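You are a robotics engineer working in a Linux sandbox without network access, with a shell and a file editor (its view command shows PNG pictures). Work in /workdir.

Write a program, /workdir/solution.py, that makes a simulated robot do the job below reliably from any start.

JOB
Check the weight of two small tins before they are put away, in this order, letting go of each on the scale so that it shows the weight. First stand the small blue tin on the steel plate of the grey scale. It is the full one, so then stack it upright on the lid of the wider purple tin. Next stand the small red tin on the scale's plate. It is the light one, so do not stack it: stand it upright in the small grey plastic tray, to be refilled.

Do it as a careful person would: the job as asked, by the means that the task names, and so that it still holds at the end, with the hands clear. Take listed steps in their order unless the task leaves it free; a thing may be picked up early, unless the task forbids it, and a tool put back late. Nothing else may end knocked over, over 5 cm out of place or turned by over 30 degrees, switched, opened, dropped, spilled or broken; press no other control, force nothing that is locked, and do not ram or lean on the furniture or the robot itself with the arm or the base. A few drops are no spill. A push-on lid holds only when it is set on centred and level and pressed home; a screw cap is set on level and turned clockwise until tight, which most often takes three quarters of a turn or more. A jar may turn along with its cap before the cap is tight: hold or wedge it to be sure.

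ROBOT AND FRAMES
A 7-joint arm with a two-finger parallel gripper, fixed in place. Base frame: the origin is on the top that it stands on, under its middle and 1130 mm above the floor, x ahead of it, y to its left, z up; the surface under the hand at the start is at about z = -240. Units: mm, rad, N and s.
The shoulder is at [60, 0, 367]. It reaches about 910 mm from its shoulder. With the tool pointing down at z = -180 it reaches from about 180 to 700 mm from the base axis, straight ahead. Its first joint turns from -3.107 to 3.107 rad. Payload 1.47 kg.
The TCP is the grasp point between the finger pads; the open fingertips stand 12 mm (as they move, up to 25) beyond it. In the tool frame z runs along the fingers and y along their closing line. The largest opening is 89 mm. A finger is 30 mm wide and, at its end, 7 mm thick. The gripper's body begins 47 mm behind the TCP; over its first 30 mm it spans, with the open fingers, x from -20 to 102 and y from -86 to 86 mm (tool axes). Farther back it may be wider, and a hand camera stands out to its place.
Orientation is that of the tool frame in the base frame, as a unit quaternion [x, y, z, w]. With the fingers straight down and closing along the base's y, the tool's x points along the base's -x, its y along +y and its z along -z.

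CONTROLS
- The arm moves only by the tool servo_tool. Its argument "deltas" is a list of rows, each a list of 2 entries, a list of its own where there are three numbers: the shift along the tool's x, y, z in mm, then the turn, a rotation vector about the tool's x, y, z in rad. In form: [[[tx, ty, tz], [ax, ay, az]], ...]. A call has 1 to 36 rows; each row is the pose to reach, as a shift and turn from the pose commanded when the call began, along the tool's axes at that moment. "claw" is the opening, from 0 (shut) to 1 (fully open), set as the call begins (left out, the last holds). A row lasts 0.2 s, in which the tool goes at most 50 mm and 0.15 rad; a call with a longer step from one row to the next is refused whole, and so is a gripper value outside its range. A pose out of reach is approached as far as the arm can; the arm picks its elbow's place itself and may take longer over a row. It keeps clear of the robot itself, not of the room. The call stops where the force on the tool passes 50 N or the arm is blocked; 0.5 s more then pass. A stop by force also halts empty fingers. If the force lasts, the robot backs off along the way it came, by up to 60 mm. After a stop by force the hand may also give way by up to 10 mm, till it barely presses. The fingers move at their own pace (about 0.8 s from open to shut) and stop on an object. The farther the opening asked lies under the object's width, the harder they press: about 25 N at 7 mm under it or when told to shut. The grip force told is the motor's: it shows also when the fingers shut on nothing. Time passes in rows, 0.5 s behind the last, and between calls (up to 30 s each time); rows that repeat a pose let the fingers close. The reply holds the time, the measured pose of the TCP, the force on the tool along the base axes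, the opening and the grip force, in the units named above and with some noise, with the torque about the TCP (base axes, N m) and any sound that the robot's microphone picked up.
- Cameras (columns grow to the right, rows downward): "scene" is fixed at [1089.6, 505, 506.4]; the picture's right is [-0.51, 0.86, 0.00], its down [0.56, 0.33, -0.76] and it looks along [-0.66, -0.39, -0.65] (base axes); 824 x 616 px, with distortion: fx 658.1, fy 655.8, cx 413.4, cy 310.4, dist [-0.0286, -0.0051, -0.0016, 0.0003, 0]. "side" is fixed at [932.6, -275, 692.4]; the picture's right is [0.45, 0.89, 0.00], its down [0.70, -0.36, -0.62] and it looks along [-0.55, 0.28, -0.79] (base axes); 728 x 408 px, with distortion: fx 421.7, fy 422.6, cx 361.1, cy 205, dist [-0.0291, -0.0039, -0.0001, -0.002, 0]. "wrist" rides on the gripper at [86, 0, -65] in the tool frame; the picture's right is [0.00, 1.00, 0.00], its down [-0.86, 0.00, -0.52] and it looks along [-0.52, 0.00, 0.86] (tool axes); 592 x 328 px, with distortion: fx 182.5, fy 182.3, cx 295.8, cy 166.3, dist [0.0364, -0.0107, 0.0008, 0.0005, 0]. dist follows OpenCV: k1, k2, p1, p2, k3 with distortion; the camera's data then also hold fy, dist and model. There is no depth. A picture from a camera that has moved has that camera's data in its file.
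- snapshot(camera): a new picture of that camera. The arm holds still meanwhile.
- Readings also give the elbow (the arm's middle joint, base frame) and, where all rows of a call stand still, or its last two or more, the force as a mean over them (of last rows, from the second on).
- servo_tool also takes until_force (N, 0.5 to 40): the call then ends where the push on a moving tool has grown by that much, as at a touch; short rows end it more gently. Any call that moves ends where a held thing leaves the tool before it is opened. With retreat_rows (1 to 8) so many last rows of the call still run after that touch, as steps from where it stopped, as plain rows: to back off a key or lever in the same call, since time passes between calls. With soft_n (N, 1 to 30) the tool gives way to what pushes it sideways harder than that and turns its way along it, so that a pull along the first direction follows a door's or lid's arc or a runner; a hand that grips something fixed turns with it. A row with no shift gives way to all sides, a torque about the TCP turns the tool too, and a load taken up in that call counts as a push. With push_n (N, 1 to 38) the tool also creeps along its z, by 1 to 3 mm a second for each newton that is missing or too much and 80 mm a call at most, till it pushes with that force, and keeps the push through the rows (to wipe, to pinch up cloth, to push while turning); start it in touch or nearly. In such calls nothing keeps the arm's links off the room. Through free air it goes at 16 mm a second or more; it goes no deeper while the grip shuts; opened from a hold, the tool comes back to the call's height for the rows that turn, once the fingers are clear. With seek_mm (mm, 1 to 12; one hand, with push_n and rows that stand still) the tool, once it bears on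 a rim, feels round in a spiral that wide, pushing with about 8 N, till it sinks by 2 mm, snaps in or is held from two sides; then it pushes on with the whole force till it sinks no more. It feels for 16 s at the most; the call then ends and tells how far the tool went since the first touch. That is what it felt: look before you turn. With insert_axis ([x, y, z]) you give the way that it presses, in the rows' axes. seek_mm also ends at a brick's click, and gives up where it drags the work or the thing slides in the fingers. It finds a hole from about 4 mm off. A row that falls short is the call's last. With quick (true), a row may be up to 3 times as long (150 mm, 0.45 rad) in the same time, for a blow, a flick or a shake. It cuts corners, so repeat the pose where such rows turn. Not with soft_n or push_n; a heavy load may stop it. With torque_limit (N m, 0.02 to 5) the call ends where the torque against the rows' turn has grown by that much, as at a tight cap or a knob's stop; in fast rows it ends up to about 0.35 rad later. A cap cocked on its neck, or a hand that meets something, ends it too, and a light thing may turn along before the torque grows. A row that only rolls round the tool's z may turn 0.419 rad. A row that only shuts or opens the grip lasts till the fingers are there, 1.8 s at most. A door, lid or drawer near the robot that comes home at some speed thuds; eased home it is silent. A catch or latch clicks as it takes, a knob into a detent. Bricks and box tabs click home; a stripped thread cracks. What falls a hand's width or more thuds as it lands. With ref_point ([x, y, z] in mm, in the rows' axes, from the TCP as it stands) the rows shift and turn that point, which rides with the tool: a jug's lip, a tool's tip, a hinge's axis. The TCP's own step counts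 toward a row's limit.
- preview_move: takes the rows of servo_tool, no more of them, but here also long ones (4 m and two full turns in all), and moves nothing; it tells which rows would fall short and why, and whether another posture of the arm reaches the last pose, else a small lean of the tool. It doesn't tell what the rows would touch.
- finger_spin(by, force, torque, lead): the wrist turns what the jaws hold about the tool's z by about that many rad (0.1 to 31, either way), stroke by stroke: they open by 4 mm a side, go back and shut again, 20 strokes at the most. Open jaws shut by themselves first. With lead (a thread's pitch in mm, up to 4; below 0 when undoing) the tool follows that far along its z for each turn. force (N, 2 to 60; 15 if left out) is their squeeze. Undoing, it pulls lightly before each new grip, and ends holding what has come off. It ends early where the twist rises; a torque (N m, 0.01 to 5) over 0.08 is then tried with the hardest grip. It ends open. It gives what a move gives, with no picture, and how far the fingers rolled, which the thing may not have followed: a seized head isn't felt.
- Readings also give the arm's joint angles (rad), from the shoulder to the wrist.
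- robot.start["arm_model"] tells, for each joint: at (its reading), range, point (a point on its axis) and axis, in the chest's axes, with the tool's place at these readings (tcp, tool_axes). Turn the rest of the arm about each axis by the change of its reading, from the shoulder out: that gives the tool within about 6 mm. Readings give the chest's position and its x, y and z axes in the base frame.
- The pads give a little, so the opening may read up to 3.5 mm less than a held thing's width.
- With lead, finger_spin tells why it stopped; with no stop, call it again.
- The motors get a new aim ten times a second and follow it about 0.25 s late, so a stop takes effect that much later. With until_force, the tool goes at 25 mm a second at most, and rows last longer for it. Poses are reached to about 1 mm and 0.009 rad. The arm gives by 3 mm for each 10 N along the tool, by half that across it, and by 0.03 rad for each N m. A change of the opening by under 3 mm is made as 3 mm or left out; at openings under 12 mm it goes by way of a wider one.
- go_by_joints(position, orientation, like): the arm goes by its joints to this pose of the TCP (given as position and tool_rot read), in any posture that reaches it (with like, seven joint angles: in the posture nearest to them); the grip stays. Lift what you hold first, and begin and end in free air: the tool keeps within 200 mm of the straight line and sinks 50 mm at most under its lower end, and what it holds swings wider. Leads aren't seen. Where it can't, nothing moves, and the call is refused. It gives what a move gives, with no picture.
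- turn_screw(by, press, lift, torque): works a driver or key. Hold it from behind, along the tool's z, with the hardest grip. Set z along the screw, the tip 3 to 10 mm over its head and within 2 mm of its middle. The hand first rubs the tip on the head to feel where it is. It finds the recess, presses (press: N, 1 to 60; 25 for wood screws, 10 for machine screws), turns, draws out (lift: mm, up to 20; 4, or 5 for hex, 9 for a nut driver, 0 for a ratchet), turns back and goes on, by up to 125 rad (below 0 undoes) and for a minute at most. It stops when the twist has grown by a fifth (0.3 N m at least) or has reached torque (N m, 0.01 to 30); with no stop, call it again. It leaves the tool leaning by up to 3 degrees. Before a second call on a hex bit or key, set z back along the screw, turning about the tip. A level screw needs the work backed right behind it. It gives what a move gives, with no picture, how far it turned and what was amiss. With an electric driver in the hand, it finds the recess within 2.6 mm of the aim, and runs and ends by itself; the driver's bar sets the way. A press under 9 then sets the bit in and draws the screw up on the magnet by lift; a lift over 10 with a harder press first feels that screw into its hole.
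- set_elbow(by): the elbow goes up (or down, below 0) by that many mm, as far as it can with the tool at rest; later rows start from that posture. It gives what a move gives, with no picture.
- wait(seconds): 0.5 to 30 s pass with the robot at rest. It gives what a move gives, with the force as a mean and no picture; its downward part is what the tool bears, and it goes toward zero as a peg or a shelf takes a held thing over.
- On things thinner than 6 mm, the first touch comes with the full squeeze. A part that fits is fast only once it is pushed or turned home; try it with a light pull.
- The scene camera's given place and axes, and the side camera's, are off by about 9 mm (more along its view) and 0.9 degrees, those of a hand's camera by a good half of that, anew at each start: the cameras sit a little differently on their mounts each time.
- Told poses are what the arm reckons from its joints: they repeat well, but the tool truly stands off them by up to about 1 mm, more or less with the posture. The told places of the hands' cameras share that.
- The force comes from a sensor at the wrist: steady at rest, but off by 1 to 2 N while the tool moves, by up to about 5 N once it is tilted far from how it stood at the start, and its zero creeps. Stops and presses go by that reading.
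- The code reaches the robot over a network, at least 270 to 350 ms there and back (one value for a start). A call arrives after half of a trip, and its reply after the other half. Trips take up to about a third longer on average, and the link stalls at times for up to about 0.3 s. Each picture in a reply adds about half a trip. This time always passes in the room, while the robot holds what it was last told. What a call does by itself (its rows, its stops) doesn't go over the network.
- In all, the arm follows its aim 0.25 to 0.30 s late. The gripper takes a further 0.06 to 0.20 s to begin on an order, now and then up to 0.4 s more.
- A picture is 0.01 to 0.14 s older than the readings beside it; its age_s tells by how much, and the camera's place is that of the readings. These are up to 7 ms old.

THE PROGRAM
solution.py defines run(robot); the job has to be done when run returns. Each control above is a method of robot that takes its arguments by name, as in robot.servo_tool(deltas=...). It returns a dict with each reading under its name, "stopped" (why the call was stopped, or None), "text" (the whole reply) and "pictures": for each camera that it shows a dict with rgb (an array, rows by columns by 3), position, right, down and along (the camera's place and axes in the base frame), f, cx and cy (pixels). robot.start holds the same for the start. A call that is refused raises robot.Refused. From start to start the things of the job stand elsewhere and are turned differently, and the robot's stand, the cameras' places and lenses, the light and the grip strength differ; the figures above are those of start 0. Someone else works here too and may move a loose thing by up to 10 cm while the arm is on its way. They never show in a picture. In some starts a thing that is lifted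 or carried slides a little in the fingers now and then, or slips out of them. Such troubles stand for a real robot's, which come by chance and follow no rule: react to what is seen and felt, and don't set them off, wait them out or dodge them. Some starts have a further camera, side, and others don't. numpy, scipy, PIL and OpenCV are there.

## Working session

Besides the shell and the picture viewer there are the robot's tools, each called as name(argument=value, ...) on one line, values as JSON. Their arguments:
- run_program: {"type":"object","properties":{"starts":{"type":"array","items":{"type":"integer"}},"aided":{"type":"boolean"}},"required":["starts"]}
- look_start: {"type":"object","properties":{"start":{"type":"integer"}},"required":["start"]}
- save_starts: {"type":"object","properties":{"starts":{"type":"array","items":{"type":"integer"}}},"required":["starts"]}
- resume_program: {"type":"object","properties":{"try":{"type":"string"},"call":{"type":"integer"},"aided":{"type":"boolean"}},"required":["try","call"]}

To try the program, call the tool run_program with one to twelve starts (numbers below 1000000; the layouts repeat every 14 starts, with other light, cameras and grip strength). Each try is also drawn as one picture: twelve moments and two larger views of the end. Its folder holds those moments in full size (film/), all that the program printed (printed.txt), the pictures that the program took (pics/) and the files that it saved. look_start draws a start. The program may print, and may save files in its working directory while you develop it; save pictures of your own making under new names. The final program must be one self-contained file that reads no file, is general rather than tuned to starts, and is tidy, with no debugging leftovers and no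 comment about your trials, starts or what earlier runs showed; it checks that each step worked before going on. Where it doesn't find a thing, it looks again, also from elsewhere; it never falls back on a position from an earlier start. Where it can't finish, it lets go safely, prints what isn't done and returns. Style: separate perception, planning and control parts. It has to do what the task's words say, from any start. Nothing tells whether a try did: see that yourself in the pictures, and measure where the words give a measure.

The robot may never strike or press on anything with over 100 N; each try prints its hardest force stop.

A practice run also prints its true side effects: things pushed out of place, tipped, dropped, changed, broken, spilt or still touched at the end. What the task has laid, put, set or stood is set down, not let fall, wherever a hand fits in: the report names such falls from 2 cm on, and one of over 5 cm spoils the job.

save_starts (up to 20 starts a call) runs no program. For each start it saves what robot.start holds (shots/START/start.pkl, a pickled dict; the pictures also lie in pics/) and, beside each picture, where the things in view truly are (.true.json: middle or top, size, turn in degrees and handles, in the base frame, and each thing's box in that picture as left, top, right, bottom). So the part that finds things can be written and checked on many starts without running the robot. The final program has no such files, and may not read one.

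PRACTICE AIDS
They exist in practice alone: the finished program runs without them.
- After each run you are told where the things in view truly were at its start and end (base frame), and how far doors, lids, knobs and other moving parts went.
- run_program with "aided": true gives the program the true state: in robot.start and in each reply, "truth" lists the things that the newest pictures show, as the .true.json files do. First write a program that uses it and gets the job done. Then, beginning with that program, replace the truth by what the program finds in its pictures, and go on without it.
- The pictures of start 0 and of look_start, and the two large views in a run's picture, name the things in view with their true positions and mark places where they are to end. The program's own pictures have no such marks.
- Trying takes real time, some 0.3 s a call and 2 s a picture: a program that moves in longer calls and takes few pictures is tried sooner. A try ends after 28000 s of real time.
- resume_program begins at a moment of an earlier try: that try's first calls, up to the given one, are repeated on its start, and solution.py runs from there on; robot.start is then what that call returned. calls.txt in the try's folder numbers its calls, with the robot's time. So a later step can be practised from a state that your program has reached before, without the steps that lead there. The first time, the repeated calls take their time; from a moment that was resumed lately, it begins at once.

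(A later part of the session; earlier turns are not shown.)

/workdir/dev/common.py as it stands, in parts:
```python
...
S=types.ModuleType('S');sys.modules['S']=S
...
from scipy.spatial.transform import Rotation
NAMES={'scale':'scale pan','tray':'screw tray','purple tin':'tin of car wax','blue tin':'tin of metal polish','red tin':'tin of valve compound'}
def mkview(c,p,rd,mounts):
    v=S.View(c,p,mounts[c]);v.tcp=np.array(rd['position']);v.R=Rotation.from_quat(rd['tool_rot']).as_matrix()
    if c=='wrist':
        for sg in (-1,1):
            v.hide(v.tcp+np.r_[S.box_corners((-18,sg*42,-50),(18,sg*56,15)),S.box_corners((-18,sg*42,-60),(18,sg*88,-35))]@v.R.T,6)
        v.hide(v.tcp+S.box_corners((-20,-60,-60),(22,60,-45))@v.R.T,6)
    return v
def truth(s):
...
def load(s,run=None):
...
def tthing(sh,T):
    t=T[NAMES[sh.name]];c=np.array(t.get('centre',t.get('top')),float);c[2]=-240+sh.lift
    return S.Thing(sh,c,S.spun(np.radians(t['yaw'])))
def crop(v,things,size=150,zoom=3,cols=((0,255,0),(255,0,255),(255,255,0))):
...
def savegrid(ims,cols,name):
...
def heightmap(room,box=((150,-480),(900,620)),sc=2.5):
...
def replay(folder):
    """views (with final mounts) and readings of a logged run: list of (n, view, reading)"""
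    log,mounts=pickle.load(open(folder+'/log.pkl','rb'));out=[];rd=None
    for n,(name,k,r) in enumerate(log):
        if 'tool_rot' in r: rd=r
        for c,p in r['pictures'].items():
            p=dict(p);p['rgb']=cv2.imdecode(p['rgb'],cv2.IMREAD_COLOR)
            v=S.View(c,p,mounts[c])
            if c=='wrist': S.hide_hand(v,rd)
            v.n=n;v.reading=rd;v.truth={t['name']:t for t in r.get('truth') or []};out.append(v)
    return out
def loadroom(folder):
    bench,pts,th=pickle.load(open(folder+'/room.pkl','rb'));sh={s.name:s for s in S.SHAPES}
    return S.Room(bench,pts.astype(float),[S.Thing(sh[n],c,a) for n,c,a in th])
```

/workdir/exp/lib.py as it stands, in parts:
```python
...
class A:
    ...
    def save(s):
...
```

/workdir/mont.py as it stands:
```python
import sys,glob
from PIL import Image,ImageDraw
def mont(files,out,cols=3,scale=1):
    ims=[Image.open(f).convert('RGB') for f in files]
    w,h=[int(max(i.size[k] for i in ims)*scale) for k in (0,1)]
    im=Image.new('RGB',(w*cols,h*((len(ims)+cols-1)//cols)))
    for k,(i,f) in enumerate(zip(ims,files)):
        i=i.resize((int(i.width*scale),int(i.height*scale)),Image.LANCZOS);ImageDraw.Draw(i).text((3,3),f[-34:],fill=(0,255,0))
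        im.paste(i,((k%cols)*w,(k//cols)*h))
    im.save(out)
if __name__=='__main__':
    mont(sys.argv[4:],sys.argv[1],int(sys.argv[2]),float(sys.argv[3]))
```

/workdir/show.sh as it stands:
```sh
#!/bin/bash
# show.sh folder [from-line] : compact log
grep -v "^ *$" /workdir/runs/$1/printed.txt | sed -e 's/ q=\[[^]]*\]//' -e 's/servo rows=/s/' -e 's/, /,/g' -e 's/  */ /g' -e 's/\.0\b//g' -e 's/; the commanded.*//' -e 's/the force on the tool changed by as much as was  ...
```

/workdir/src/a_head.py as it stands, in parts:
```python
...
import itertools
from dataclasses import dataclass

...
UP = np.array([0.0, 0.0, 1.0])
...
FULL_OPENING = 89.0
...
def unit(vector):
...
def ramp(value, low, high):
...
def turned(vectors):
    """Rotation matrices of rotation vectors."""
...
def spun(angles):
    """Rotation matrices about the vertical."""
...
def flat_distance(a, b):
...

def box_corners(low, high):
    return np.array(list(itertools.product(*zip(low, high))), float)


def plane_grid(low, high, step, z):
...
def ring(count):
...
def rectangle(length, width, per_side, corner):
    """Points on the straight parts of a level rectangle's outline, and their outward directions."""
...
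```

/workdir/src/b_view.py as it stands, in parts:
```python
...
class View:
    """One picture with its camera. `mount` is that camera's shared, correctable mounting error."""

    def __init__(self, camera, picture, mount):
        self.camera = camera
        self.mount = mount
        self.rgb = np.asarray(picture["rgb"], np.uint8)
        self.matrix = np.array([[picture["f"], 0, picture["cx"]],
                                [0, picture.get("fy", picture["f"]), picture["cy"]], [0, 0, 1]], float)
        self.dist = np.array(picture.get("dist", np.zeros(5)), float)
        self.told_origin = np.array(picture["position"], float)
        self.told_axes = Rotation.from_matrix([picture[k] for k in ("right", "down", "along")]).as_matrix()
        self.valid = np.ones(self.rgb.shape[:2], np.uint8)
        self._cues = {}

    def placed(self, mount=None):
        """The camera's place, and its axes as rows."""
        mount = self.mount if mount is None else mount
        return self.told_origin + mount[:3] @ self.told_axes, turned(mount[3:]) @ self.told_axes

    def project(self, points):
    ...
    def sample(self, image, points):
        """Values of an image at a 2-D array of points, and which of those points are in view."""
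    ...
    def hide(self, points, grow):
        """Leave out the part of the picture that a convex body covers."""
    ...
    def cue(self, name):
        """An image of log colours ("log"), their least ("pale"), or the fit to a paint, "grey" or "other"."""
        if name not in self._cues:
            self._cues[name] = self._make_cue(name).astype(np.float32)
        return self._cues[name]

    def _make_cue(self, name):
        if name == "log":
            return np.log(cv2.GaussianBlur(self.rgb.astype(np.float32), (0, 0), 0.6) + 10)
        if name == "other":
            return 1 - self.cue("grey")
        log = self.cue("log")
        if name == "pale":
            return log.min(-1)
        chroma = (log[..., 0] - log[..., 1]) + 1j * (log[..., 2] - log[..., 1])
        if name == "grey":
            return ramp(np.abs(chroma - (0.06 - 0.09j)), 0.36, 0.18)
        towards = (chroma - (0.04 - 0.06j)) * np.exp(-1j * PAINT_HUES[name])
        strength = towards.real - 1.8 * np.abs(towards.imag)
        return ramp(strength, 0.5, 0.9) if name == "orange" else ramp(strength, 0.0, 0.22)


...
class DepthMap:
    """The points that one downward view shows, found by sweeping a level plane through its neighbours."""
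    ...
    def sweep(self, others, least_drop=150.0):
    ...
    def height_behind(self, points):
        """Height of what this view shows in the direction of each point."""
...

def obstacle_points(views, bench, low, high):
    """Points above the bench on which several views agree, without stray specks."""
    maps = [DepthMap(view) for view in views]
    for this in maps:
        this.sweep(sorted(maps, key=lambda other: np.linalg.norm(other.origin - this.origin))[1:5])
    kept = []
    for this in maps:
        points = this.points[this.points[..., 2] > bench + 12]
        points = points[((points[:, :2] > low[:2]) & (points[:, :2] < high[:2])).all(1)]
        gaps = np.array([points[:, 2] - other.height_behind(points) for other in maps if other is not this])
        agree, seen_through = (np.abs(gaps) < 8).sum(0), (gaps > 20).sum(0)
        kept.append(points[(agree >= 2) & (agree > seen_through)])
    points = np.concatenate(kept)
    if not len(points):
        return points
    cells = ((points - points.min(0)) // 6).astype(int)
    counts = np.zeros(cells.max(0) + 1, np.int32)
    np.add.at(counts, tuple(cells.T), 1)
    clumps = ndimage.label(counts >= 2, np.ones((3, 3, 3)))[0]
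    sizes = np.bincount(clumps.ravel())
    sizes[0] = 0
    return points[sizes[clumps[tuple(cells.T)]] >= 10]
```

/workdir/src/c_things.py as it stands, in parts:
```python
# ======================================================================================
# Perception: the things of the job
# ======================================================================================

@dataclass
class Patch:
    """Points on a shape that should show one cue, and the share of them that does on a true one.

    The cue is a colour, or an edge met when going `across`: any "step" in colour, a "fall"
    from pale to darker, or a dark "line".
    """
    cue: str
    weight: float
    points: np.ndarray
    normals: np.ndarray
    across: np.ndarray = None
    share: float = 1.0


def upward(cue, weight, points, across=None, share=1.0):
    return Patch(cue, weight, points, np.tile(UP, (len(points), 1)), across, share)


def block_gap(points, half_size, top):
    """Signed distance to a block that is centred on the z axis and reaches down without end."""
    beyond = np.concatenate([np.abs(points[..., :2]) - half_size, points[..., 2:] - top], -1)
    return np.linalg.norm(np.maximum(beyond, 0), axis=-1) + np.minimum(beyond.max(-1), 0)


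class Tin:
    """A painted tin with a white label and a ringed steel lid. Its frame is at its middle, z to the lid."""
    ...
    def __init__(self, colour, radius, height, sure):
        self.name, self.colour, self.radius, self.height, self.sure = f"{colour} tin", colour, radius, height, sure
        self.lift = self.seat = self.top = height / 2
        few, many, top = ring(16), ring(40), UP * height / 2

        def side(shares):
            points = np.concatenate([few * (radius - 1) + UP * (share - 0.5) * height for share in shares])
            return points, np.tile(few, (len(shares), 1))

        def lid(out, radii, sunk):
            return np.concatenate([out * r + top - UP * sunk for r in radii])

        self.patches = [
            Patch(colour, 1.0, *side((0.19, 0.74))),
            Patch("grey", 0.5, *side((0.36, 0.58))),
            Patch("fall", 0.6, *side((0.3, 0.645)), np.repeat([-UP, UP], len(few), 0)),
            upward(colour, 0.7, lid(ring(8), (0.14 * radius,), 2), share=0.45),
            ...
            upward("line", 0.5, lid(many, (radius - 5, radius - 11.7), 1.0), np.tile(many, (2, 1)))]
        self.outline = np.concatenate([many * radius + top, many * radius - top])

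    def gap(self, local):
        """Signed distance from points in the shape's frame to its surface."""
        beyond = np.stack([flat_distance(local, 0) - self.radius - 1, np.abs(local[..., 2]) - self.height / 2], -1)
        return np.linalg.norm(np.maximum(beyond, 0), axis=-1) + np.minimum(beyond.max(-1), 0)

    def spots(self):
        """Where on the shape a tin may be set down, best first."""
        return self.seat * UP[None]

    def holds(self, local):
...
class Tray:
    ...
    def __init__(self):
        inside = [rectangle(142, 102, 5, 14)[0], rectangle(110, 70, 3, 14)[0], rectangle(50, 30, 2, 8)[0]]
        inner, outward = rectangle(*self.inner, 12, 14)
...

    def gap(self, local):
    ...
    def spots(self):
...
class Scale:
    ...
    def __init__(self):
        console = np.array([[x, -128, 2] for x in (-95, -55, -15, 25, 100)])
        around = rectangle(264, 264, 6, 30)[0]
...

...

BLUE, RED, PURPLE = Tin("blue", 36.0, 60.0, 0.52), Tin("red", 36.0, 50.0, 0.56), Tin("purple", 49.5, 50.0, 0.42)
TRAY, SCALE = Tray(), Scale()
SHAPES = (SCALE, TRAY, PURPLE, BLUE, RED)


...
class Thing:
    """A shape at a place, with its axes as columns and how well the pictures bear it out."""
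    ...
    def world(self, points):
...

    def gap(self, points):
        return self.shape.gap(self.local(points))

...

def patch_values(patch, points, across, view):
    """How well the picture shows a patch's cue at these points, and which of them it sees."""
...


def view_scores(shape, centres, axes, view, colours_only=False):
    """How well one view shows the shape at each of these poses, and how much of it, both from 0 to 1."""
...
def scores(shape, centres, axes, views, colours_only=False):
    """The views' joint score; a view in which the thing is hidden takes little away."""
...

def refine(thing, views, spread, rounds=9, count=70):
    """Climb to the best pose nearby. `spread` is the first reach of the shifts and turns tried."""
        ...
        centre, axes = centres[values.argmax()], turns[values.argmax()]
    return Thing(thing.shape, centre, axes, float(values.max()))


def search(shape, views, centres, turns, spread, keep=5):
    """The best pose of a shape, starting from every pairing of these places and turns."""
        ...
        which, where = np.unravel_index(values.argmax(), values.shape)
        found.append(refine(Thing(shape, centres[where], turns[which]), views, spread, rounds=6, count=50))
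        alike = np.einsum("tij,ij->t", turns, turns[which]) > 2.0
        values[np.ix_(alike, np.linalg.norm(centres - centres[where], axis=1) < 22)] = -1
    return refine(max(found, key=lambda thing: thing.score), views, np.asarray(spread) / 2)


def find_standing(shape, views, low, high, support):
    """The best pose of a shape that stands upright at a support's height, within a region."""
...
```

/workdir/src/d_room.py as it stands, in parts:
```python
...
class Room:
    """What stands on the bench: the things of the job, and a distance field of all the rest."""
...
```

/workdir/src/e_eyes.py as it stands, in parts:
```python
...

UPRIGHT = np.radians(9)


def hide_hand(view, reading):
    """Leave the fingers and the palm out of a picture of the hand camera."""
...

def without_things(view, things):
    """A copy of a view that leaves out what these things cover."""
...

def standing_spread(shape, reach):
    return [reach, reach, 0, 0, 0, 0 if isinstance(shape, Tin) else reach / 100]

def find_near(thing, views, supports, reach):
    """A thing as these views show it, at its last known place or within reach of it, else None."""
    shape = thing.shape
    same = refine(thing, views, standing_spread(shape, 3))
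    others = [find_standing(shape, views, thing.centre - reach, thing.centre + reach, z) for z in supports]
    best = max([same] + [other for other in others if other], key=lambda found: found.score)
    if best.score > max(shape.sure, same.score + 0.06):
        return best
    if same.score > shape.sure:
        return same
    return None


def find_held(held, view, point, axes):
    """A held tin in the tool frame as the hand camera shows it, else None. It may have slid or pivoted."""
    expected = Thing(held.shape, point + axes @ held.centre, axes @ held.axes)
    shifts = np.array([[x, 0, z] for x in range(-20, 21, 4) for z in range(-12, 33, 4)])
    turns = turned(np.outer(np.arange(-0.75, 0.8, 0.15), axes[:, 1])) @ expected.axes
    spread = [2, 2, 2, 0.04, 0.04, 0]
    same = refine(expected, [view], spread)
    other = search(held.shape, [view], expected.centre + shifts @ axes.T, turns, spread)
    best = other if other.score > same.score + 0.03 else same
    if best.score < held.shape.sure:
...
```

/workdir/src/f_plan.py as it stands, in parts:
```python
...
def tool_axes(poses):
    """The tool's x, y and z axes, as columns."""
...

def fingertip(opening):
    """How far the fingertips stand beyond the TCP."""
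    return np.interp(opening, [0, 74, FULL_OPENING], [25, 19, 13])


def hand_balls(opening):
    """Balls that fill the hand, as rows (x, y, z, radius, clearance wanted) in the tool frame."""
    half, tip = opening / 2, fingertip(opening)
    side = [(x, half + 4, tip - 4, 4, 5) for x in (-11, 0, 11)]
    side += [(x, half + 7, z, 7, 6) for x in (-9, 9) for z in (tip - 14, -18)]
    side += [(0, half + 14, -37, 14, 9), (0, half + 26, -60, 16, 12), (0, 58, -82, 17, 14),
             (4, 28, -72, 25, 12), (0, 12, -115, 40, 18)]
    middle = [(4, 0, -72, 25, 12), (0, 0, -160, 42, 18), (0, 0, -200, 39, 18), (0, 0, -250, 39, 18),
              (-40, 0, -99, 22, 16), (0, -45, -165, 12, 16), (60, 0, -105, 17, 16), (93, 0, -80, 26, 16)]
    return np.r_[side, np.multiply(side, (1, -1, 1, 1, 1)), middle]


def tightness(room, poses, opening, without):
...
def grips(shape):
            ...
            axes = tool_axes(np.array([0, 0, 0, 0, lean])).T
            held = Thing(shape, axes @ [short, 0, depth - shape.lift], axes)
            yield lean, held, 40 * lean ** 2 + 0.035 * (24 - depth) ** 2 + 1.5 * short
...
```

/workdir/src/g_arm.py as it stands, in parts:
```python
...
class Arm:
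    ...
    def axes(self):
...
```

```bash
cd /workdir; ./show.sh 007_start9 | sed -n '/survey scale/,$p'; echo; ./show.sh 007_start0 | sed -n '/survey red/,$p' | grep -v -E "snap|plan_path"
```

```text
 # survey scale c=[ 671.9 190.7 -195.8] ax=[0. 0. 1.] hd=135 s=0.89
 # survey tray c=[ 672.7 -195.6 -211.8] ax=[0. 0. 1.] hd=110 s=0.83
 # survey purple tin c=[ 403.2 48.6 -216.8] ax=[0. 0. 1.] hd=0 s=0.68
 # survey blue tin c=[ 476.7 340.8 -211.8] ax=[0. 0. 1.] hd=0 s=0.76
 # survey red tin c=[ 599.3 415.3 -216.8] ax=[0. 0. 1.] hd=0 s=0.76
 # plan_grasp 0.7s [ 476.7 340.8 -205.8] turn 0 lean 0
 # plan_path 0.0s [ 672.4 -116.1 170.5] turn -0 lean 17 > [476.7 340.8 170.5] turn 0 lean 0
 27 s20 t=105 p=[477.2,341.8,-134.8] F=[-0.6,0.3,-0.2] op=88.8/0 
 28 s1 t=107 p=[477.8,341.5,-137.9] F=[-0.2,0,0.2] op=88.8/0.1 
 29 snap wrist
 # find_near 0.8s blue tin c=[ 476.6 340.3 -211.8] ax=[0. 0. 1.] hd=0 s=0.74
 # plan_grasp 0.3s [ 476.6 340.3 -205.8] turn 0 lean 0
 # plan_path 0.0s [ 477.8 341.5 -136.8] turn -0 lean 0 > [ 476.6 340.3 -136.8] turn 0 lean 0
 30 s3 t=110.2 p=[476.2,340.5,-136] F=[-0.2,0,-0.2] op=88.8/0.1 
 31 s15 {'until_force': 6} t=114.1 p=[477.3,339.8,-206] F=[0,0,0.2] op=88.8/0.1 
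 32 s1 {'claw': 0.6} t=115.6 p=[477.3,339.8,-205.7] F=[-0.2,0.7,0.5] op=73.2/27.9 
 33 s5 t=117.5 p=[476.9,340.2,-141.3] F=[-0.2,-0.2,-2.2] op=73.2/28.3 
 # plan_release 0.1s [ 654.2 190.7 -159.7] turn 0 lean 0
 # plan_path 0.0s [ 476.9 340.2 -134.7] turn 0 lean 0 > [ 582.7 167.8 -134.7] turn 0 lean 0
 34 s11 t=119.9 p=[546,226.9,-134.9] F=[-0.5,0.4,0.1] op=52.8/0.1 stopped in row 7: the held thing left the tool
 TRUTH blue ((512,285,-210),0) -71
Not finished: a move was stopped in row 7: the held thing left the tool

 # survey red tin c=[ 468.6 387. -215.6] ax=[0. 0. 1.] hd=0 s=0.71
 # plan_grasp 0.7s [ 342.9 483.6 -204.6] turn 0 lean 0
 27 s5 t=99.6 p=[588.6,-107,169.6] F=[-0.1,-0.1,0.1] op=88.7/0.1 
 28 go_by rows=0 t=101.3 p=[589.6,-107.8,170.3] F=[-0.2,-0.3,-0.1] op=88.7/0.1 
 29 s23 t=106.8 p=[341.4,483.7,-135] F=[-0.5,-0.3,-0.1] op=88.7/0 
 # find_near 0.8s blue tin c=[ 343.4 482.1 -210.6] ax=[0. 0. 1.] hd=0 s=0.77
 # plan_grasp 0.3s [ 343.4 482.1 -204.6] turn 0 lean 0
 31 s3 t=109.9 p=[344.9,482.5,-135.2] F=[-0.4,-0.1,0] op=88.7/0.1 
 32 s15 {'until_force': 6} t=113.7 p=[343.3,482.9,-204.9] F=[-0.1,-0.1,0.1] op=88.7/0 
 33 s1 {'claw': 0.6} t=115.1 p=[343,482.8,-204.7] F=[-0.5,-1.4,1.6] op=72.8/25.2 
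 34 s5 t=117.7 p=[342.7,483,-139.5] F=[-0.5,-0.1,-2.3] op=72.8/25.3 
 # plan_release 0.1s [ 654.5 190.3 -158.7] turn 0 lean 0
 35 s18 t=122.2 p=[583.6,167.7,-134] F=[-0.1,-0.1,-2.4] op=72.8/24.9 
 TRUTH blue ((584,168,-139),0) -62
 # find_held 0.2s blue tin c=[-14.1 -0.3 41.7] ax=[-0.44 -0. -0.9 ] hd=62 s=0.80
 # find_near 0.3s scale c=[ 671.6 191.1 -194.6] ax=[0. 0. 1.] hd=136 s=0.77
 # plan_release 0.1s [ 622.7 192.3 -133.3] turn 159 lean -26
 38 s24 t=129.4 p=[619,190,-93.1] F=[-0.2,-0.2,-2.1] op=72/24.8 
 TRUTH blue ((622,189,-106),25) 86
 39 s3 t=131 p=[622.9,192.5,-109.3] F=[-0.3,0.4,-2.4] op=72/23.9 
 TRUTH blue ((627,192,-122),27) 99
 # find_held 0.2s blue tin c=[-1.5 1.9 21.1] ax=[-0.08 -0.01 -1. ] hd=60 s=0.75
 # plan_release 0.1s [ 650.4 189. -143.7] turn 160 lean -4
 41 s6 t=133.8 p=[651.3,188.7,-118.5] F=[-0.1,-0.1,-2.1] op=72/24.7 
 TRUTH blue ((650,189,-132),6) 101
 42 s12 {'until_force': 4} t=137.2 p=[650,189.6,-147.9] F=[-0.2,-0.1,-1.7] op=72/25.1 stopped in row 12: TOUCH
 TRUTH blue ((649,190,-162),4) 101
 43 s1 {'claw': 1} t=138.7 p=[649.9,189.6,-147.9] F=[-0.3,-0.2,-0.1] op=88.7/0.1 
 TRUTH blue ((651,190,-165),0) 101
 44 s4 t=140.3 p=[649.7,189,-90] F=[0,-0.1,-0.2] op=88.7/0 
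 45 wait rows=0 t=143.1 p=[650.1,189.3,-89.9] F=[-0.2,-0.4,-0.1] op=88.7/0.1 
 # find_near 0.7s blue tin c=[ 651. 191.4 -164.6] ax=[0. 0. 1.] hd=0 s=0.69
Done: the blue tin stands on the scale.
 # plan_grasp 0.1s [ 651. 191.4 -158.6] turn 0 lean 0
 47 s9 t=147 p=[573.6,166.1,169.6] F=[-0.2,-0.4,-0.2] op=88.7/0 
 48 go_by rows=0 t=150.7 p=[574.1,165.8,170.1] F=[-0.3,-0.2,-0.1] op=88.7/0.1 
 49 s9 t=154.1 p=[651.6,190,-89.4] F=[-0.6,-0.3,-0.1] op=88.7/0 
 # find_near 1.0s blue tin c=[ 650.6 189.6 -164.6] ax=[0. 0. 1.] hd=0 s=0.73
 # plan_grasp 0.1s [ 650.6 189.6 -158.6] turn 0 lean 0
 51 s3 t=157.9 p=[649.3,189.4,-89.9] F=[-0.4,-0.1,0.3] op=88.7/0.2 
 52 s15 {'until_force': 6} t=161.8 p=[650.6,188.8,-158.5] F=[-0.4,-0.4,0.3] op=88.7/0 
 53 s1 {'claw': 0.6} t=163.2 p=[650.6,188.9,-158.2] F=[-0.4,-0.1,0.7] op=73.5/25 
 54 s2 t=164.6 p=[650.9,189.2,-134] F=[-0.3,-0.3,-2.2] op=73.5/25.5 
 TRUTH blue ((651,189,-140),1) 101
 # plan_release 0.0s [ 403.1 49.2 -154.2] turn 0 lean -0
 55 s17 t=168.8 p=[328.5,37.9,-126.9] F=[-0.5,-0.1,-2.6] op=73.5/25.2 
 TRUTH blue ((328,38,-133),0) 92
 56 s1 t=169.9 p=[329.9,38.5,-129.8] F=[-0.6,0,-2.3] op=73.5/25.4 
 TRUTH blue ((330,39,-136),0) 92
 # find_held 0.2s blue tin c=[-11.3 0.5 32.8] ax=[-0.4 -0.01 -0.92] hd=19 s=0.70
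 # find_near 0.2s purple tin c=[ 402.9 48.4 -215.6] ax=[0. 0. 1.] hd=0 s=0.75
 # plan_release 0.0s [ 426.1 52.1 -135.1] turn -0 lean -24
 59 s6 t=173.3 p=[425.5,51.9,-109.9] F=[-0.2,-0.4,-2.7] op=72.4/23.8 
 TRUTH blue ((424,52,-117),23) 88
 # find_held 0.2s blue tin c=[-7.5 -2.3 34.1] ax=[-0.42 0.05 -0.91] hd=19 s=0.67
 # plan_release 0.0s [ 424.1 49. -132.8] turn 0 lean -25
 61 s3 t=175.5 p=[424.6,49.1,-107.9] F=[-0.4,-0.4,-2.2] op=72.4/25.2 
 TRUTH blue ((423,49,-115),24) 88
 62 s12 {'until_force': 4} t=179 p=[423.1,49.4,-140.1] F=[-0.5,-0.4,-2.4] op=72.4/25.3 stopped in row 12: TOUCH
 63 s1 {'claw': 1} t=180.2 p=[423.4,49.4,-140.3] F=[-0.4,-0.4,-0.2] op=88.7/0.1 
 TRUTH blue ((421,53,-160),0) 83
 64 s4 t=181.9 p=[422.9,49.5,-86] F=[-0.5,-0.6,-0.1] op=88.7/0.1 
 65 wait rows=0 t=183.2 p=[423.6,49.4,-86.1] F=[-0.3,-0.5,0.1] op=88.7/0.1 
 # find_near 0.8s blue tin c=[ 419.7 51.6 -160.6] ax=[0. 0. 1.] hd=0 s=0.74
Not finished: the blue tin does not stand on the purple tin.
```

```bash
cd /workdir && cat > dev/u11.py <<'EOF'
from common import *
V={v.n:v for v in replay('runs/007_start0')}
ims=[]
for n in (36,40,57,60):
    v=V[n];t=v.truth['tin of metal polish'];print(n,t['centre'],t['tilt'],v.reading['position'])
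    R=Rotation.from_quat(v.reading['tool_rot']).as_matrix();p=np.array(v.reading['position'])
    R0=S.tool_axes(np.zeros(5)).T
    th=S.Thing(S.BLUE,p+R@[0,0,6],R@R0)
    print(S.view_scores(S.BLUE,th.centre[None],th.axes[None],v))
    im=v.rgb.copy();im[v.valid==0]//=2
    im=cv2.resize(im,None,fx=1.5,fy=1.5,interpolation=cv2.INTER_CUBIC)
    eye=v.placed()[0]
    for pa,col in zip(S.BLUE.patches,[(0,255,255),(255,255,0),(255,0,0),(0,255,255),(255,255,0),(0,255,0),(255,0,255)]):
        w=th.world(pa.points);f=((eye-w)*(pa.normals@th.axes.T)).sum(1)>0
        for q in v.project(w[f]): cv2.circle(im,tuple(np.round(q*1.5+.25).astype(int).tolist()),2,col,-1)
    ims.append(im)
savegrid(ims,2,'pics/hand.png')
EOF
python3 dev/u11.py
```

```text
36 [584.0, 168.0, -139.0] 0 [583.6, 167.7, -134.0]
(array([0.57]), array([1.]))
40 [627.0, 193.0, -122.0] 27 [622.9, 192.5, -109.3]
(array([0.14]), array([1.]))
57 [330.0, 39.0, -136.0] 0 [329.9, 38.5, -129.8]
(array([0.32]), array([1.]))
60 [424.0, 52.0, -117.0] 23 [425.5, 51.9, -109.9]
(array([0.34]), array([1.]))
```

View /workdir/pics/hand.png

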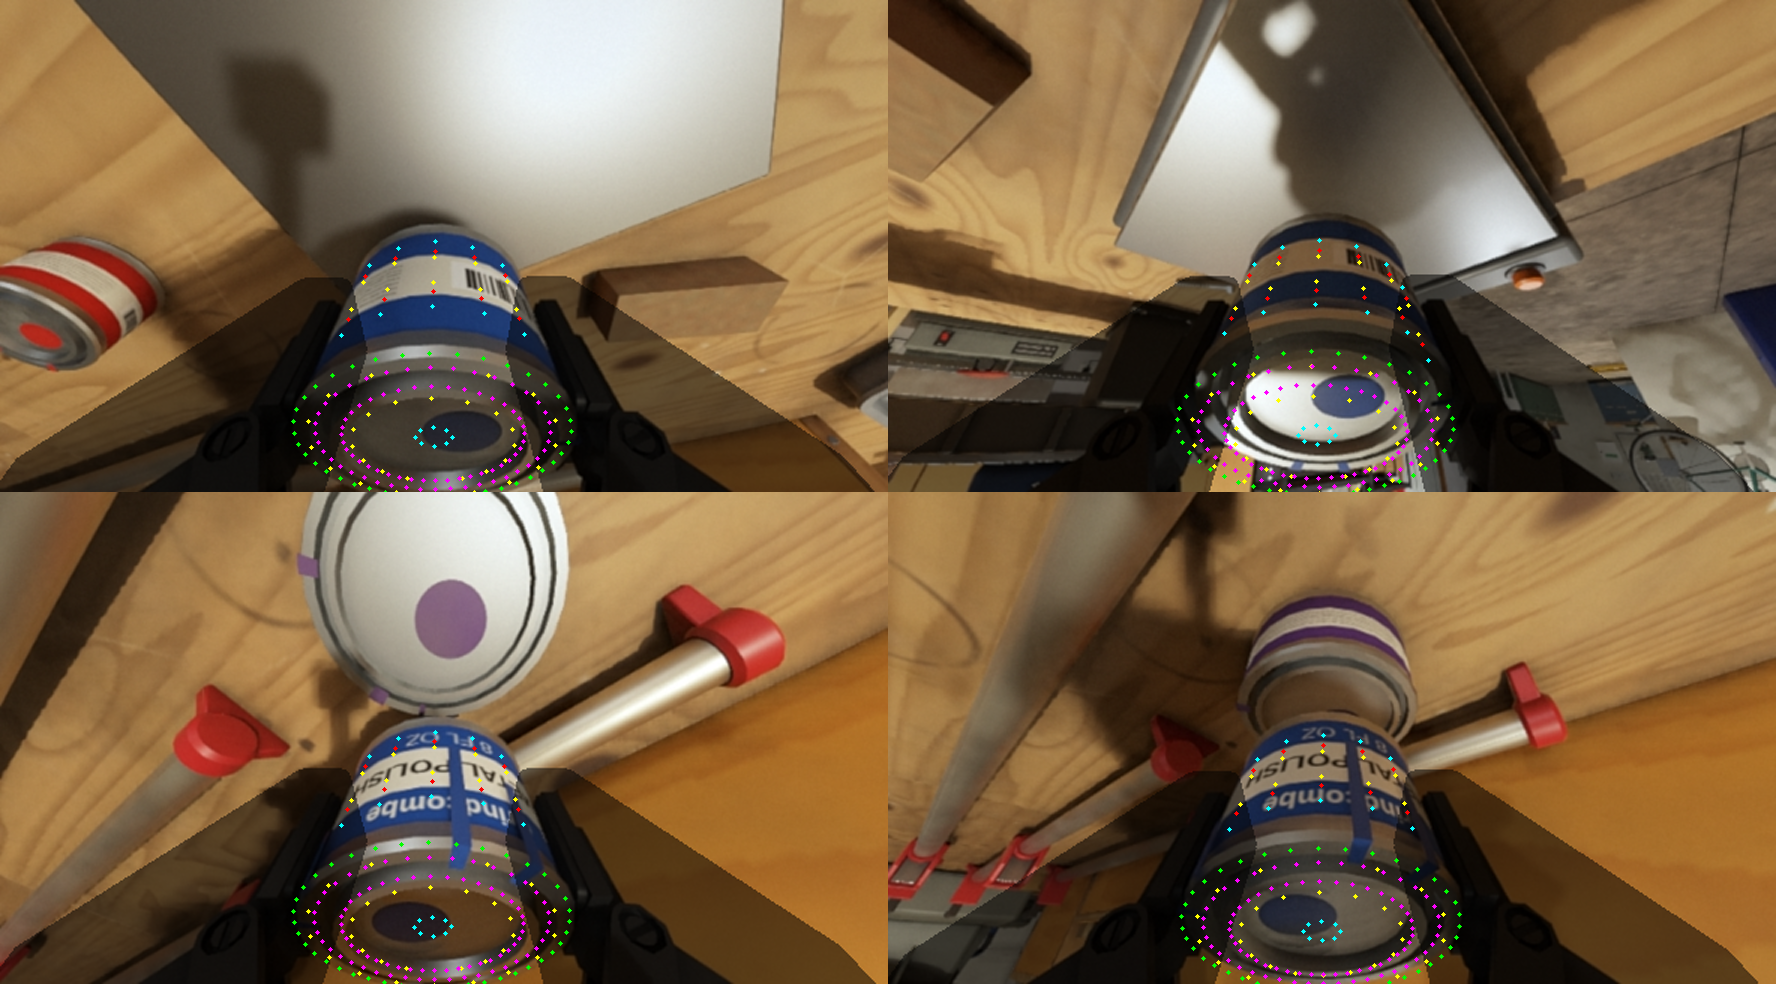

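```bash
cd /workdir && python3 - <<'EOF'
p='/workdir/src/b_view.py';s=open(p).read()
s=s.replace('''        """An image of log colours ("log"), their least ("pale"), or the fit to a paint, "grey" or "other"."""''',
'''        """Log colours ("log"), their least ("pale"), its "edges", or the fit to a paint, "grey" or "other"."""''')
s=s.replace('''        log = self.cue("log")
        if name == "pale":''','''        if name == "edges":
            slope = np.hypot(*np.gradient(self.cue("pale")))
            return cv2.GaussianBlur(slope / (slope + 0.08), (0, 0), 1.2)
        log = self.cue("log")
        if name == "pale":''')
s=s.replace('''        self._cues = {}
''','''        self.hand = None
        self._cues = {}
''')
s=s.replace('''    """One picture with its camera. `mount` is that camera's shared, correctable mounting error."""''','''    """One picture with its camera.

    `mount` is that camera's shared, correctable mounting error. In a picture of the hand
    camera, `hand` is the tool's frame at that moment.
    """''')
open(p,'w').write(s)

p='/workdir/src/a_head.py';s=open(p).read()
s=s.replace('''def box_corners(''','''@dataclass
class Frame:
    """An origin, and three axes as columns."""
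    centre: np.ndarray
    axes: np.ndarray

    def local(self, points):
        return (points - self.centre) @ self.axes

    def world(self, points):
        return self.centre + points @ self.axes.T

    def within(self, outer):
        """The same, told in another frame."""
        return replace(self, centre=outer.local(self.centre), axes=outer.axes.T @ self.axes)

    def carried_by(self, outer):
        """The opposite of `within`."""
        return replace(self, centre=outer.world(self.centre), axes=outer.axes @ self.axes)


def tool_frame(reading):
    return Frame(np.array(reading["position"], float), Rotation.from_quat(reading["tool_rot"]).as_matrix())


def box_corners(''').replace("from dataclasses import dataclass","from dataclasses import dataclass, replace")
open(p,'w').write(s)

p='/workdir/src/c_things.py';s=open(p).read()
old=s[s.index("@dataclass\nclass Thing:"):s.index("    def gap(self, points):")]
s=s.replace(old,'''@dataclass
class Thing(Frame):
    """A shape at a place, and how well the pictures bear that out."""
    shape: object
    score: float = 0.0

''')
s=s.replace("Thing(thing.shape, centre, axes, float(values.max()))","Thing(centre, axes, thing.shape, float(values.max()))").replace("Thing(shape, centres[where], turns[which])","Thing(centres[where], turns[which], shape)")
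s=s.replace('''        self.outline = np.concatenate([many * radius + top, many * radius - top])
''','''        self.outline = np.concatenate([many * radius + top, many * radius - top])
        disc = plane_grid((-radius, -radius), (radius, radius), 1.7, height / 2 - 1).reshape(-1, 3)
        disc = disc[flat_distance(disc, 0) < radius]
        wall, outward = side(np.linspace(0, 1, 36), ring(100))
        self.skin = np.r_[wall, disc], np.r_[outward, np.tile(UP, (len(disc), 1))]
''')
s=s.replace('''        def side(shares):
            points = np.concatenate([few * (radius - 1) + UP * (share - 0.5) * height for share in shares])
            return points, np.tile(few, (len(shares), 1))
''','''        def side(shares, out=few):
            points = np.concatenate([out * (radius - 1) + UP * (share - 0.5) * height for share in shares])
            return points, np.tile(out, (len(shares), 1))
''')
old=s[s.index("def refine("):s.index("def search(")]
s=s.replace(old,'''def climb(thing, rate, spread, rounds=9, count=70):
    """Climb to the pose nearby that rates best. `spread` is the first reach of the shifts and turns tried."""
    random = np.random.default_rng(0)
    for k in range(rounds):
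        steps = random.normal(size=(count, 6)) * spread * 0.04 ** (k / (rounds - 1))
        steps[0] = 0
        centres, turns = thing.centre + steps[:, :3], turned(steps[:, 3:]) @ thing.axes
        values = rate(centres, turns)
        thing = Thing(centres[values.argmax()], turns[values.argmax()], thing.shape, float(values.max()))
    return thing


def refine(thing, views, spread, **effort):
    return climb(thing, lambda centres, axes: scores(thing.shape, centres, axes, views), spread, **effort)


''')
open(p,'w').write(s)

p='/workdir/src/e_eyes.py';s=open(p).read()
old=s[s.index("def hide_hand("):s.index("def without_things(")]
s=s.replace(old,'''def fingertip(opening):
    """How far the fingertips stand beyond the TCP."""
    return np.interp(opening, [0, 74, FULL_OPENING], [25, 19, 13])


def hide_hand(view, opening):
    """Leave the fingers and the palm out of a picture of the hand camera."""
    half, tip = opening / 2, fingertip(opening)
    parts = [box_corners((-20, -60, -60), (22, 60, -45))]
    for side in (-1, 1):
        parts.append(box_corners((-17, side * half, -50), (17, side * (half + 13), tip)))
        parts.append(box_corners((-17, side * half, -60), (17, side * (half + 44), -22)))
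    for part in parts:
        view.hide(view.hand.world(part), 6)


''')
old=s[s.index("def find_held("):]
s=s.replace(old,'''class Hold:
    """A tin in the hand. How it looked when it was gripped tells later how it has slid or pivoted."""

    def __init__(self, tin, view):
        self.tin = tin.within(view.hand)
        self.cues = (tin.shape.colour, "edges")
        points, normals = tin.shape.skin
        facing = (unit(tin.local(view.placed()[0]) - points) * normals).sum(1) > 0.35
        self.points = points[facing & (view.sample(view.cue("edges"), tin.world(points)[None])[1][0] > 0)]
        self.looks = [view.sample(view.cue(cue), tin.world(self.points)[None])[0] for cue in self.cues]
        self.tin.centre[1] = 0
        self.aside = tin.within(view.hand).centre - self.tin.centre

    def follow(self, view):
        """Update the tin's place in the hand; return whether the picture still shows it there."""
        last = replace(self.tin, centre=self.tin.centre + self.aside)
        down = -view.hand.axes[2]

        def rate(centres, axes):
            change = np.linalg.norm(centres - last.centre, axis=1) + 25 * np.linalg.norm(axes - last.axes, axis=(1, 2))
            return self._likeness(view, centres, axes) - 0.03 * np.sqrt(change / 10)

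        centres = last.centre + np.array([drop * down + aside * np.cross(down, [0, 1, 0])
                                          for drop in range(-4, 42, 2) for aside in range(-12, 13, 4)])
        starts = []
        for axes in turned(np.outer(np.linspace(-0.6, 0.6, 11), [0, 1, 0])) @ last.axes:
            values = rate(centres, np.tile(axes, (len(centres), 1, 1)))
            starts.append(Thing(centres[values.argmax()], axes, last.shape, values.max()))
        starts = sorted(starts, key=lambda start: -start.score)[:3]
        best = max((climb(start, rate, [2, 0, 2, 0, 0.06, 0]) for start in starts), key=lambda found: found.score)
        self.tin = replace(best, centre=best.centre - self.aside) if best.score > 0.3 else self.tin
        return best.score > 0.3

    def _likeness(self, view, centres, axes):
        points = view.hand.world(centres[:, None] + self.points @ axes.swapaxes(1, 2))
        total = 0.0
        for cue, look in zip(self.cues, self.looks):
            values, seen = view.sample(view.cue(cue), points)
            count = seen.sum(1, keepdims=True) + 1.0
            now, then = (seen * (x - (x * seen).sum(1, keepdims=True) / count) for x in (values, look))
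            total += (now * then).sum(1) / np.sqrt((now ** 2).sum(1) * (then ** 2).sum(1) + 1)
        return total / len(self.cues) * ramp(seen.mean(1), 0.2, 0.6)


class Eyes:
    """The cameras, and what is known about how each sits on its mount."""

    def __init__(self, robot):
        self.robot, start = robot, robot.start
        self.mounts = {camera: np.zeros(6) for camera in start["pictures"]}
        self.hand = tool_frame(start).within(View("wrist", start["pictures"]["wrist"], None).told)
        self.first = [self._view(camera, picture, start["opening"]) for camera, picture in start["pictures"].items()]

    def look(self, opening, camera="wrist"):
        return self._view(camera, self.robot.snapshot(camera=camera)["pictures"][camera], opening)

    def overview(self):
        return [self.look(None, camera) for camera in self.mounts if camera != "wrist"]

    def _view(self, camera, picture, opening):
        view = View(camera, picture, self.mounts[camera])
        if camera == "wrist":
            view.hand = self.hand.carried_by(view.told)
            hide_hand(view, opening)
        return view


''')
open(p,'w').write(s)

p='/workdir/src/b_view.py';s=open(p).read()
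s=s.replace('''        self.told_origin = np.array(picture["position"], float)
        self.told_axes = Rotation.from_matrix([picture[k] for k in ("right", "down", "along")]).as_matrix()
''','''        axes = Rotation.from_matrix([picture[k] for k in ("right", "down", "along")]).as_matrix().T
        self.told = Frame(np.array(picture["position"], float), axes)
''').replace("return self.told_origin + mount[:3] @ self.told_axes, turned(mount[3:]) @ self.told_axes","return self.told.world(mount[:3]), turned(mount[3:]) @ self.told.axes.T")
open(p,'w').write(s)

p='/workdir/src/f_plan.py';s=open(p).read()
old=s[s.index("def fingertip("):s.index("def hand_balls(")]
s=s.replace(old,"").replace("Thing(shape, axes @ [short, 0, depth - shape.lift], axes)","Thing(axes @ [short, 0, depth - shape.lift], axes, shape)")
open(p,'w').write(s)

p='/workdir/dev/common.py';s=open(p).read()
s=s.replace("S.Thing(sh,c,S.spun(np.radians(t['yaw'])))","S.Thing(c,S.spun(np.radians(t['yaw'])),sh)").replace("S.Thing(sh[n],c,a)","S.Thing(c,a,sh[n])")
s=s.replace("if c=='wrist': S.hide_hand(v,rd)","""if c=='wrist':
                if n==0: hand=S.tool_frame(r).within(v.told)
                v.hand=hand.carried_by(v.told);S.hide_hand(v,rd['opening'])""")
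open(p,'w').write(s)
EOF
cat > dev/u12.py <<'EOF'
from common import *
def show(h): return '%s tilt %.1f s=%.2f'%(h.tin.centre,np.degrees(np.arctan2(h.tin.axes[0,2],-h.tin.axes[2,2])),h.tin.score)
V={v.n:v for v in replay('runs/007_start0')}
for a,b in ((36,36),(36,37),(36,40),(57,58),(57,60),(36,30)):
    v=V[a];R0=S.tool_axes(np.zeros(5)).T
    h=S.Hold(S.Thing(np.array([0,0,6.]),R0,S.BLUE).carried_by(v.hand),v);t=time.time();ok=h.follow(V[b])
    print(a,b,len(h.points),ok,show(h),'%.1fs'%(time.time()-t))
V,m,T=load(3,'003')
for k,v in V.items():
    if v.camera=='wrist':
        v.hand=S.Frame(v.tcp,v.R);v.valid[:]=1;S.hide_hand(v,73)
for sh,a,bs in ((S.RED,'red4',['red5','red6','red2']),(S.BLUE,'blue4',['blue5','sc1','blue2'])):
    for b in bs:
        t=tthing(sh,T);t=S.refine(t,[V[a]],[2,2,0,0,0,0]);h=S.Hold(t,V[a]);s0=show(h);ok=h.follow(V[b]);print(a,b,len(h.points),s0,'->',ok,show(h))
EOF
python3 dev/u12.py
```

```text
36 36 1494 True [-0.  0.  6.] tilt -0.0 s=1.00 0.9s
36 37 1494 True [-0.  0.  6.] tilt -0.0 s=0.99 1.0s
36 40 1494 True [ 1.47  0.08 13.78] tilt 1.8 s=0.66 0.9s
57 58 1514 True [0. 0. 6.] tilt 0.0 s=1.00 1.0s
57 60 1514 True [1.49 0.01 6.88] tilt 0.0 s=0.66 0.9s
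36 30 1494 True [10.42 -0.12 40.51] tilt 36.9 s=0.36 0.9s
red4 red5 1197 [ 4.37  0.   21.28] tilt 33.2 s=0.65 -> True [ 4.37  0.   21.28] tilt 33.2 s=1.00
red4 red6 1197 [ 4.37  0.   21.28] tilt 33.2 s=0.65 -> True [ 4.37  0.   21.28] tilt 33.2 s=0.99
red4 red2 1197 [ 4.37  0.   21.28] tilt 33.2 s=0.65 -> True [-11.55  -0.08  71.83] tilt 56.1 s=0.72
blue4 blue5 1734 [3.45 0.   7.6 ] tilt -0.0 s=0.41 -> True [3.45 0.   7.6 ] tilt -0.0 s=0.96
blue4 sc1 1734 [3.45 0.   7.6 ] tilt -0.0 s=0.41 -> True [3.42 0.   7.63] tilt -0.4 s=0.91
blue4 blue2 1734 [3.45 0.   7.6 ] tilt -0.0 s=0.41 -> True [ 1.75  0.16 35.48] tilt -17.2 s=0.32
```

```bash
cd /workdir && python3 - <<'EOF'
p='/workdir/src/e_eyes.py';s=open(p).read()
old=s[s.index("class Hold:"):s.index("    def _likeness(")]
s=s.replace(old,'''class Hold:
    """A tin in the hand. How it looked when it was gripped tells later how it has slid or pivoted."""

    def __init__(self, tin, view, width):
        self.tin, self.width = tin.within(view.hand), width
        self.tin.centre[1] = 0
        self.cues = (tin.shape.colour, "edges")
        points, normals = tin.shape.skin
        tin = self.tin.carried_by(view.hand)
        facing = (unit(tin.local(view.placed()[0]) - points) * normals).sum(1) > 0.35
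        self.points = points[facing & (view.sample(view.cue("edges"), tin.world(points)[None])[1][0] > 0)]
        self.looks = [view.sample(view.cue(cue), tin.world(self.points)[None])[0] for cue in self.cues]

    def follow(self, view):
        """Update the tin's place in the hand; return whether the picture still shows it there."""
        last, down = self.tin, -view.hand.axes[2]

        def rate(centres, axes):
            change = np.linalg.norm(centres - last.centre, axis=1) + 25 * np.linalg.norm(axes - last.axes, axis=(1, 2))
            return self._likeness(view, centres, axes) - 0.03 * np.sqrt(change / 10)

        centres = last.centre + np.array([drop * down + aside * np.cross(down, [0, 1, 0])
                                          for drop in range(-4, 42, 2) for aside in range(-12, 13, 4)])
        starts = []
        for axes in turned(np.outer(np.linspace(-0.6, 0.6, 11), [0, 1, 0])) @ last.axes:
            values = rate(centres, np.tile(axes, (len(centres), 1, 1)))
            starts.append(Thing(centres[values.argmax()], axes, last.shape, values.max()))
        best = best_of(climb(start, rate, [2, 0, 2, 0, 0.06, 0]) for start in sorted(starts, key=by_score)[-3:])
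        if best.score > 0.38:
            self.tin = best
        return best.score > 0.38

''')
old=s[s.index("def standing_spread("):s.index("class Hold:")]
s=s.replace(old,'''def find_near(thing, views, supports, reach):
    """A thing as these views show it, at its last known place or standing within reach of it, else None."""
    shape = thing.shape
    same = refine(thing, views, [3, 3, 0, 0, 0, 0.03])
    best = best_of([same] + [find_standing(shape, views, thing.centre - reach, thing.centre + reach, z) for z in supports])
    if best.score > max(shape.sure, same.score + 0.06):
        return best
    return same if same.score > shape.sure else None


def find_anyhow(shape, views, supports, low, high):
    """A thing within a region, else None. A tin that is carried about may also lean or lie there."""
    found = best_of(find_standing(shape, views, low, high, z) for z in supports)
    if shape in CARRIED:
        others = [find_fallen(shape, views, low, high, z) for z in (min(supports), min(supports) + 40)]
        fallen = best_of(refine(thing, views, [3, 3, 5, 0.1, 0.1, 0.1], rounds=14) for thing in [found] + others if thing)
        if fallen and (found is None or fallen.score > found.score + (0.02 if fallen.tilt > UPRIGHT else 0.06)):
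            found = fallen
    return found if found and found.score > shape.sure else None


''').replace('''UPRIGHT = np.radians(9)


''','')
open(p,'w').write(s)

p='/workdir/src/c_things.py';s=open(p).read()
s=s.replace('''SHAPES = (SCALE, TRAY, PURPLE, BLUE, RED)
''','''SHAPES, CARRIED = (SCALE, TRAY, PURPLE, BLUE, RED), (BLUE, RED)
UPRIGHT = np.radians(9)
''')
s=s.replace('''def patch_values(''','''def by_score(thing):
    return thing.score


def best_of(things):
    return max((thing for thing in things if thing), key=by_score, default=None)


def patch_values(''')
s=s.replace("return refine(max(found, key=lambda thing: thing.score), views, np.asarray(spread) / 2)","return refine(best_of(found), views, np.asarray(spread) / 2)")
s=s.replace('''        alike = np.einsum("tij,ij->t", turns, turns[which]) > 2.0
''','''        alike = np.einsum("tij,ij->t", turns, turns[which]) > 2.0
''')
s=s.rstrip()+'''


def find_fallen(shape, views, low, high, support):
    """The best pose of a tin that leans, lies or stands on its head at a support's height."""
    turns = turned(np.concatenate([ring(8) * 0.5, ring(12) * 1.0, ring(16) * np.pi / 2, ring(1) * np.pi]))
    centres = plane_grid(low, high, 7.0, support + shape.radius).reshape(-1, 3).astype(float)
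    return search(shape, views, centres, turns, [4, 4, 6, 0.15, 0.15, 0.15], keep=10)


'''
s=s.replace('''    def spots(self):
        """Where on the shape a tin may be set down, best first."""
        return self.seat * UP[None]
''','''    def depth_along(self, cosine):
        """How far the tin reaches from its middle in a direction with this cosine to its axis."""
        return self.lift * np.abs(cosine) + self.radius * np.sqrt(np.maximum(1 - cosine ** 2, 0))
''').replace('''        self.lift = self.seat = self.top = height / 2
''','''        self.lift = self.seat = self.top = height / 2
        self.spots = self.seat * UP[None]
''').replace('''    def spots(self):
        return np.array([[along, 0, self.seat] for along in (0, -8, 8, -15, 15)])

''','').replace('''        inside = [rectangle(142''','''        self.spots = np.array([[along, 0, self.seat] for along in (0, -8, 8, -15, 15)])
        inside = [rectangle(142''').replace('''    def spots(self):
        return np.concatenate([np.zeros((1, 3)), ring(8) * 18, ring(8) * 34])

''','').replace('''        console = np.array(''','''        self.spots = np.concatenate([np.zeros((1, 3)), ring(8) * 18, ring(8) * 34])
        console = np.array(''')
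s=s.replace('''BLUE, RED, PURPLE =''','''class Bench:
    """The bare parts of the bench, where a tin may be put down in between."""

    name, seat, top = "bench", 0.0, 0.0

    def __init__(self, spots):
        self.spots = spots


BLUE, RED, PURPLE =''')
s=s.replace('''# Perception: the things of the job
# ======================================================================================
''','''# Perception: the things of the job
#
# Each shape tells in its own frame how it looks (`patches`), the room that it takes
# (`gap`, `outline`) and where a tin may stand on it (`spots`, `holds`). Its origin is
# `lift` above its foot; a tin stands at `seat` and passes over at `top`. `sure` is the
# least score at which it counts as seen.
# ======================================================================================
''')
open(p,'w').write(s)

p='/workdir/src/b_view.py';s=open(p).read()
old=s[s.index("def obstacle_points("):]
s=s.replace(old,'''def stereo_points(views, bench, low, high):
    """Points on the bench, and points above it on which several views agree."""
    maps = [DepthMap(view) for view in views]
    for this in maps:
        this.sweep(sorted(maps, key=lambda other: np.linalg.norm(other.origin - this.origin))[1:5])
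    bare, raised = [], []
    for this in maps:
        points = this.points[((this.points[..., :2] > low[:2]) & (this.points[..., :2] < high[:2])).all(-1)]
        bare.append(points[np.abs(points[:, 2] - bench) < 4])
        points = points[points[:, 2] > bench + 12]
        gaps = np.array([points[:, 2] - other.height_behind(points) for other in maps if other is not this])
        agree, seen_through = (np.abs(gaps) < 8).sum(0), (gaps > 20).sum(0)
        raised.append(points[(agree >= 2) & (agree > seen_through)])
    return np.concatenate(bare), without_specks(np.concatenate(raised))


def without_specks(points):
    if not len(points):
        return points
    cells = ((points - points.min(0)) // 6).astype(int)
    counts = np.zeros(cells.max(0) + 1, np.int32)
    np.add.at(counts, tuple(cells.T), 1)
    clumps = ndimage.label(counts >= 2, np.ones((3, 3, 3)))[0]
    sizes = np.bincount(clumps.ravel())
    sizes[0] = 0
    return points[sizes[clumps[tuple(cells.T)]] >= 10]


''')
open(p,'w').write(s)
EOF
cat > dev/u13.py <<'EOF'
from common import *
for s in map(int,sys.argv[1:]):
    V=[v for v in replay(f'runs/007_start{s}') if 0<v.n<27]
    b=pickle.load(open(f'runs/007_start{s}/room.pkl','rb'))[0]
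    bare,pts=S.stereo_points(V,b,S.Room.LOW,S.Room.HIGH);np.save(f'dev/bare{s}.npy',bare)
    room=loadroom(f'runs/007_start{s}')
    box=((-100,-600),(1000,800));im=heightmap(room,box,sc=2).copy()
    lo=np.array(box[0]);n=np.array([110,140]);C=np.zeros(n);c=((bare[:,:2]-lo)/10).astype(int);ok=((c>=0)&(c<n)).all(1);np.add.at(C,tuple(c[ok].T),1)
    C=cv2.resize(C[::-1,::-1],None,fx=5,fy=5,interpolation=cv2.INTER_NEAREST)
    z=im.sum(2)==0;im[z]=np.clip(C[z]*3,0,120)[:,None]
    cv2.imwrite(f'pics/hm{s}.png',im[...,::-1])
EOF
python3 dev/u13.py 0 & python3 dev/u13.py 9; wait; python3 mont.py pics/hm.png 2 1 pics/hm0.png pics/hm9.png
```

```text
(no output)
```

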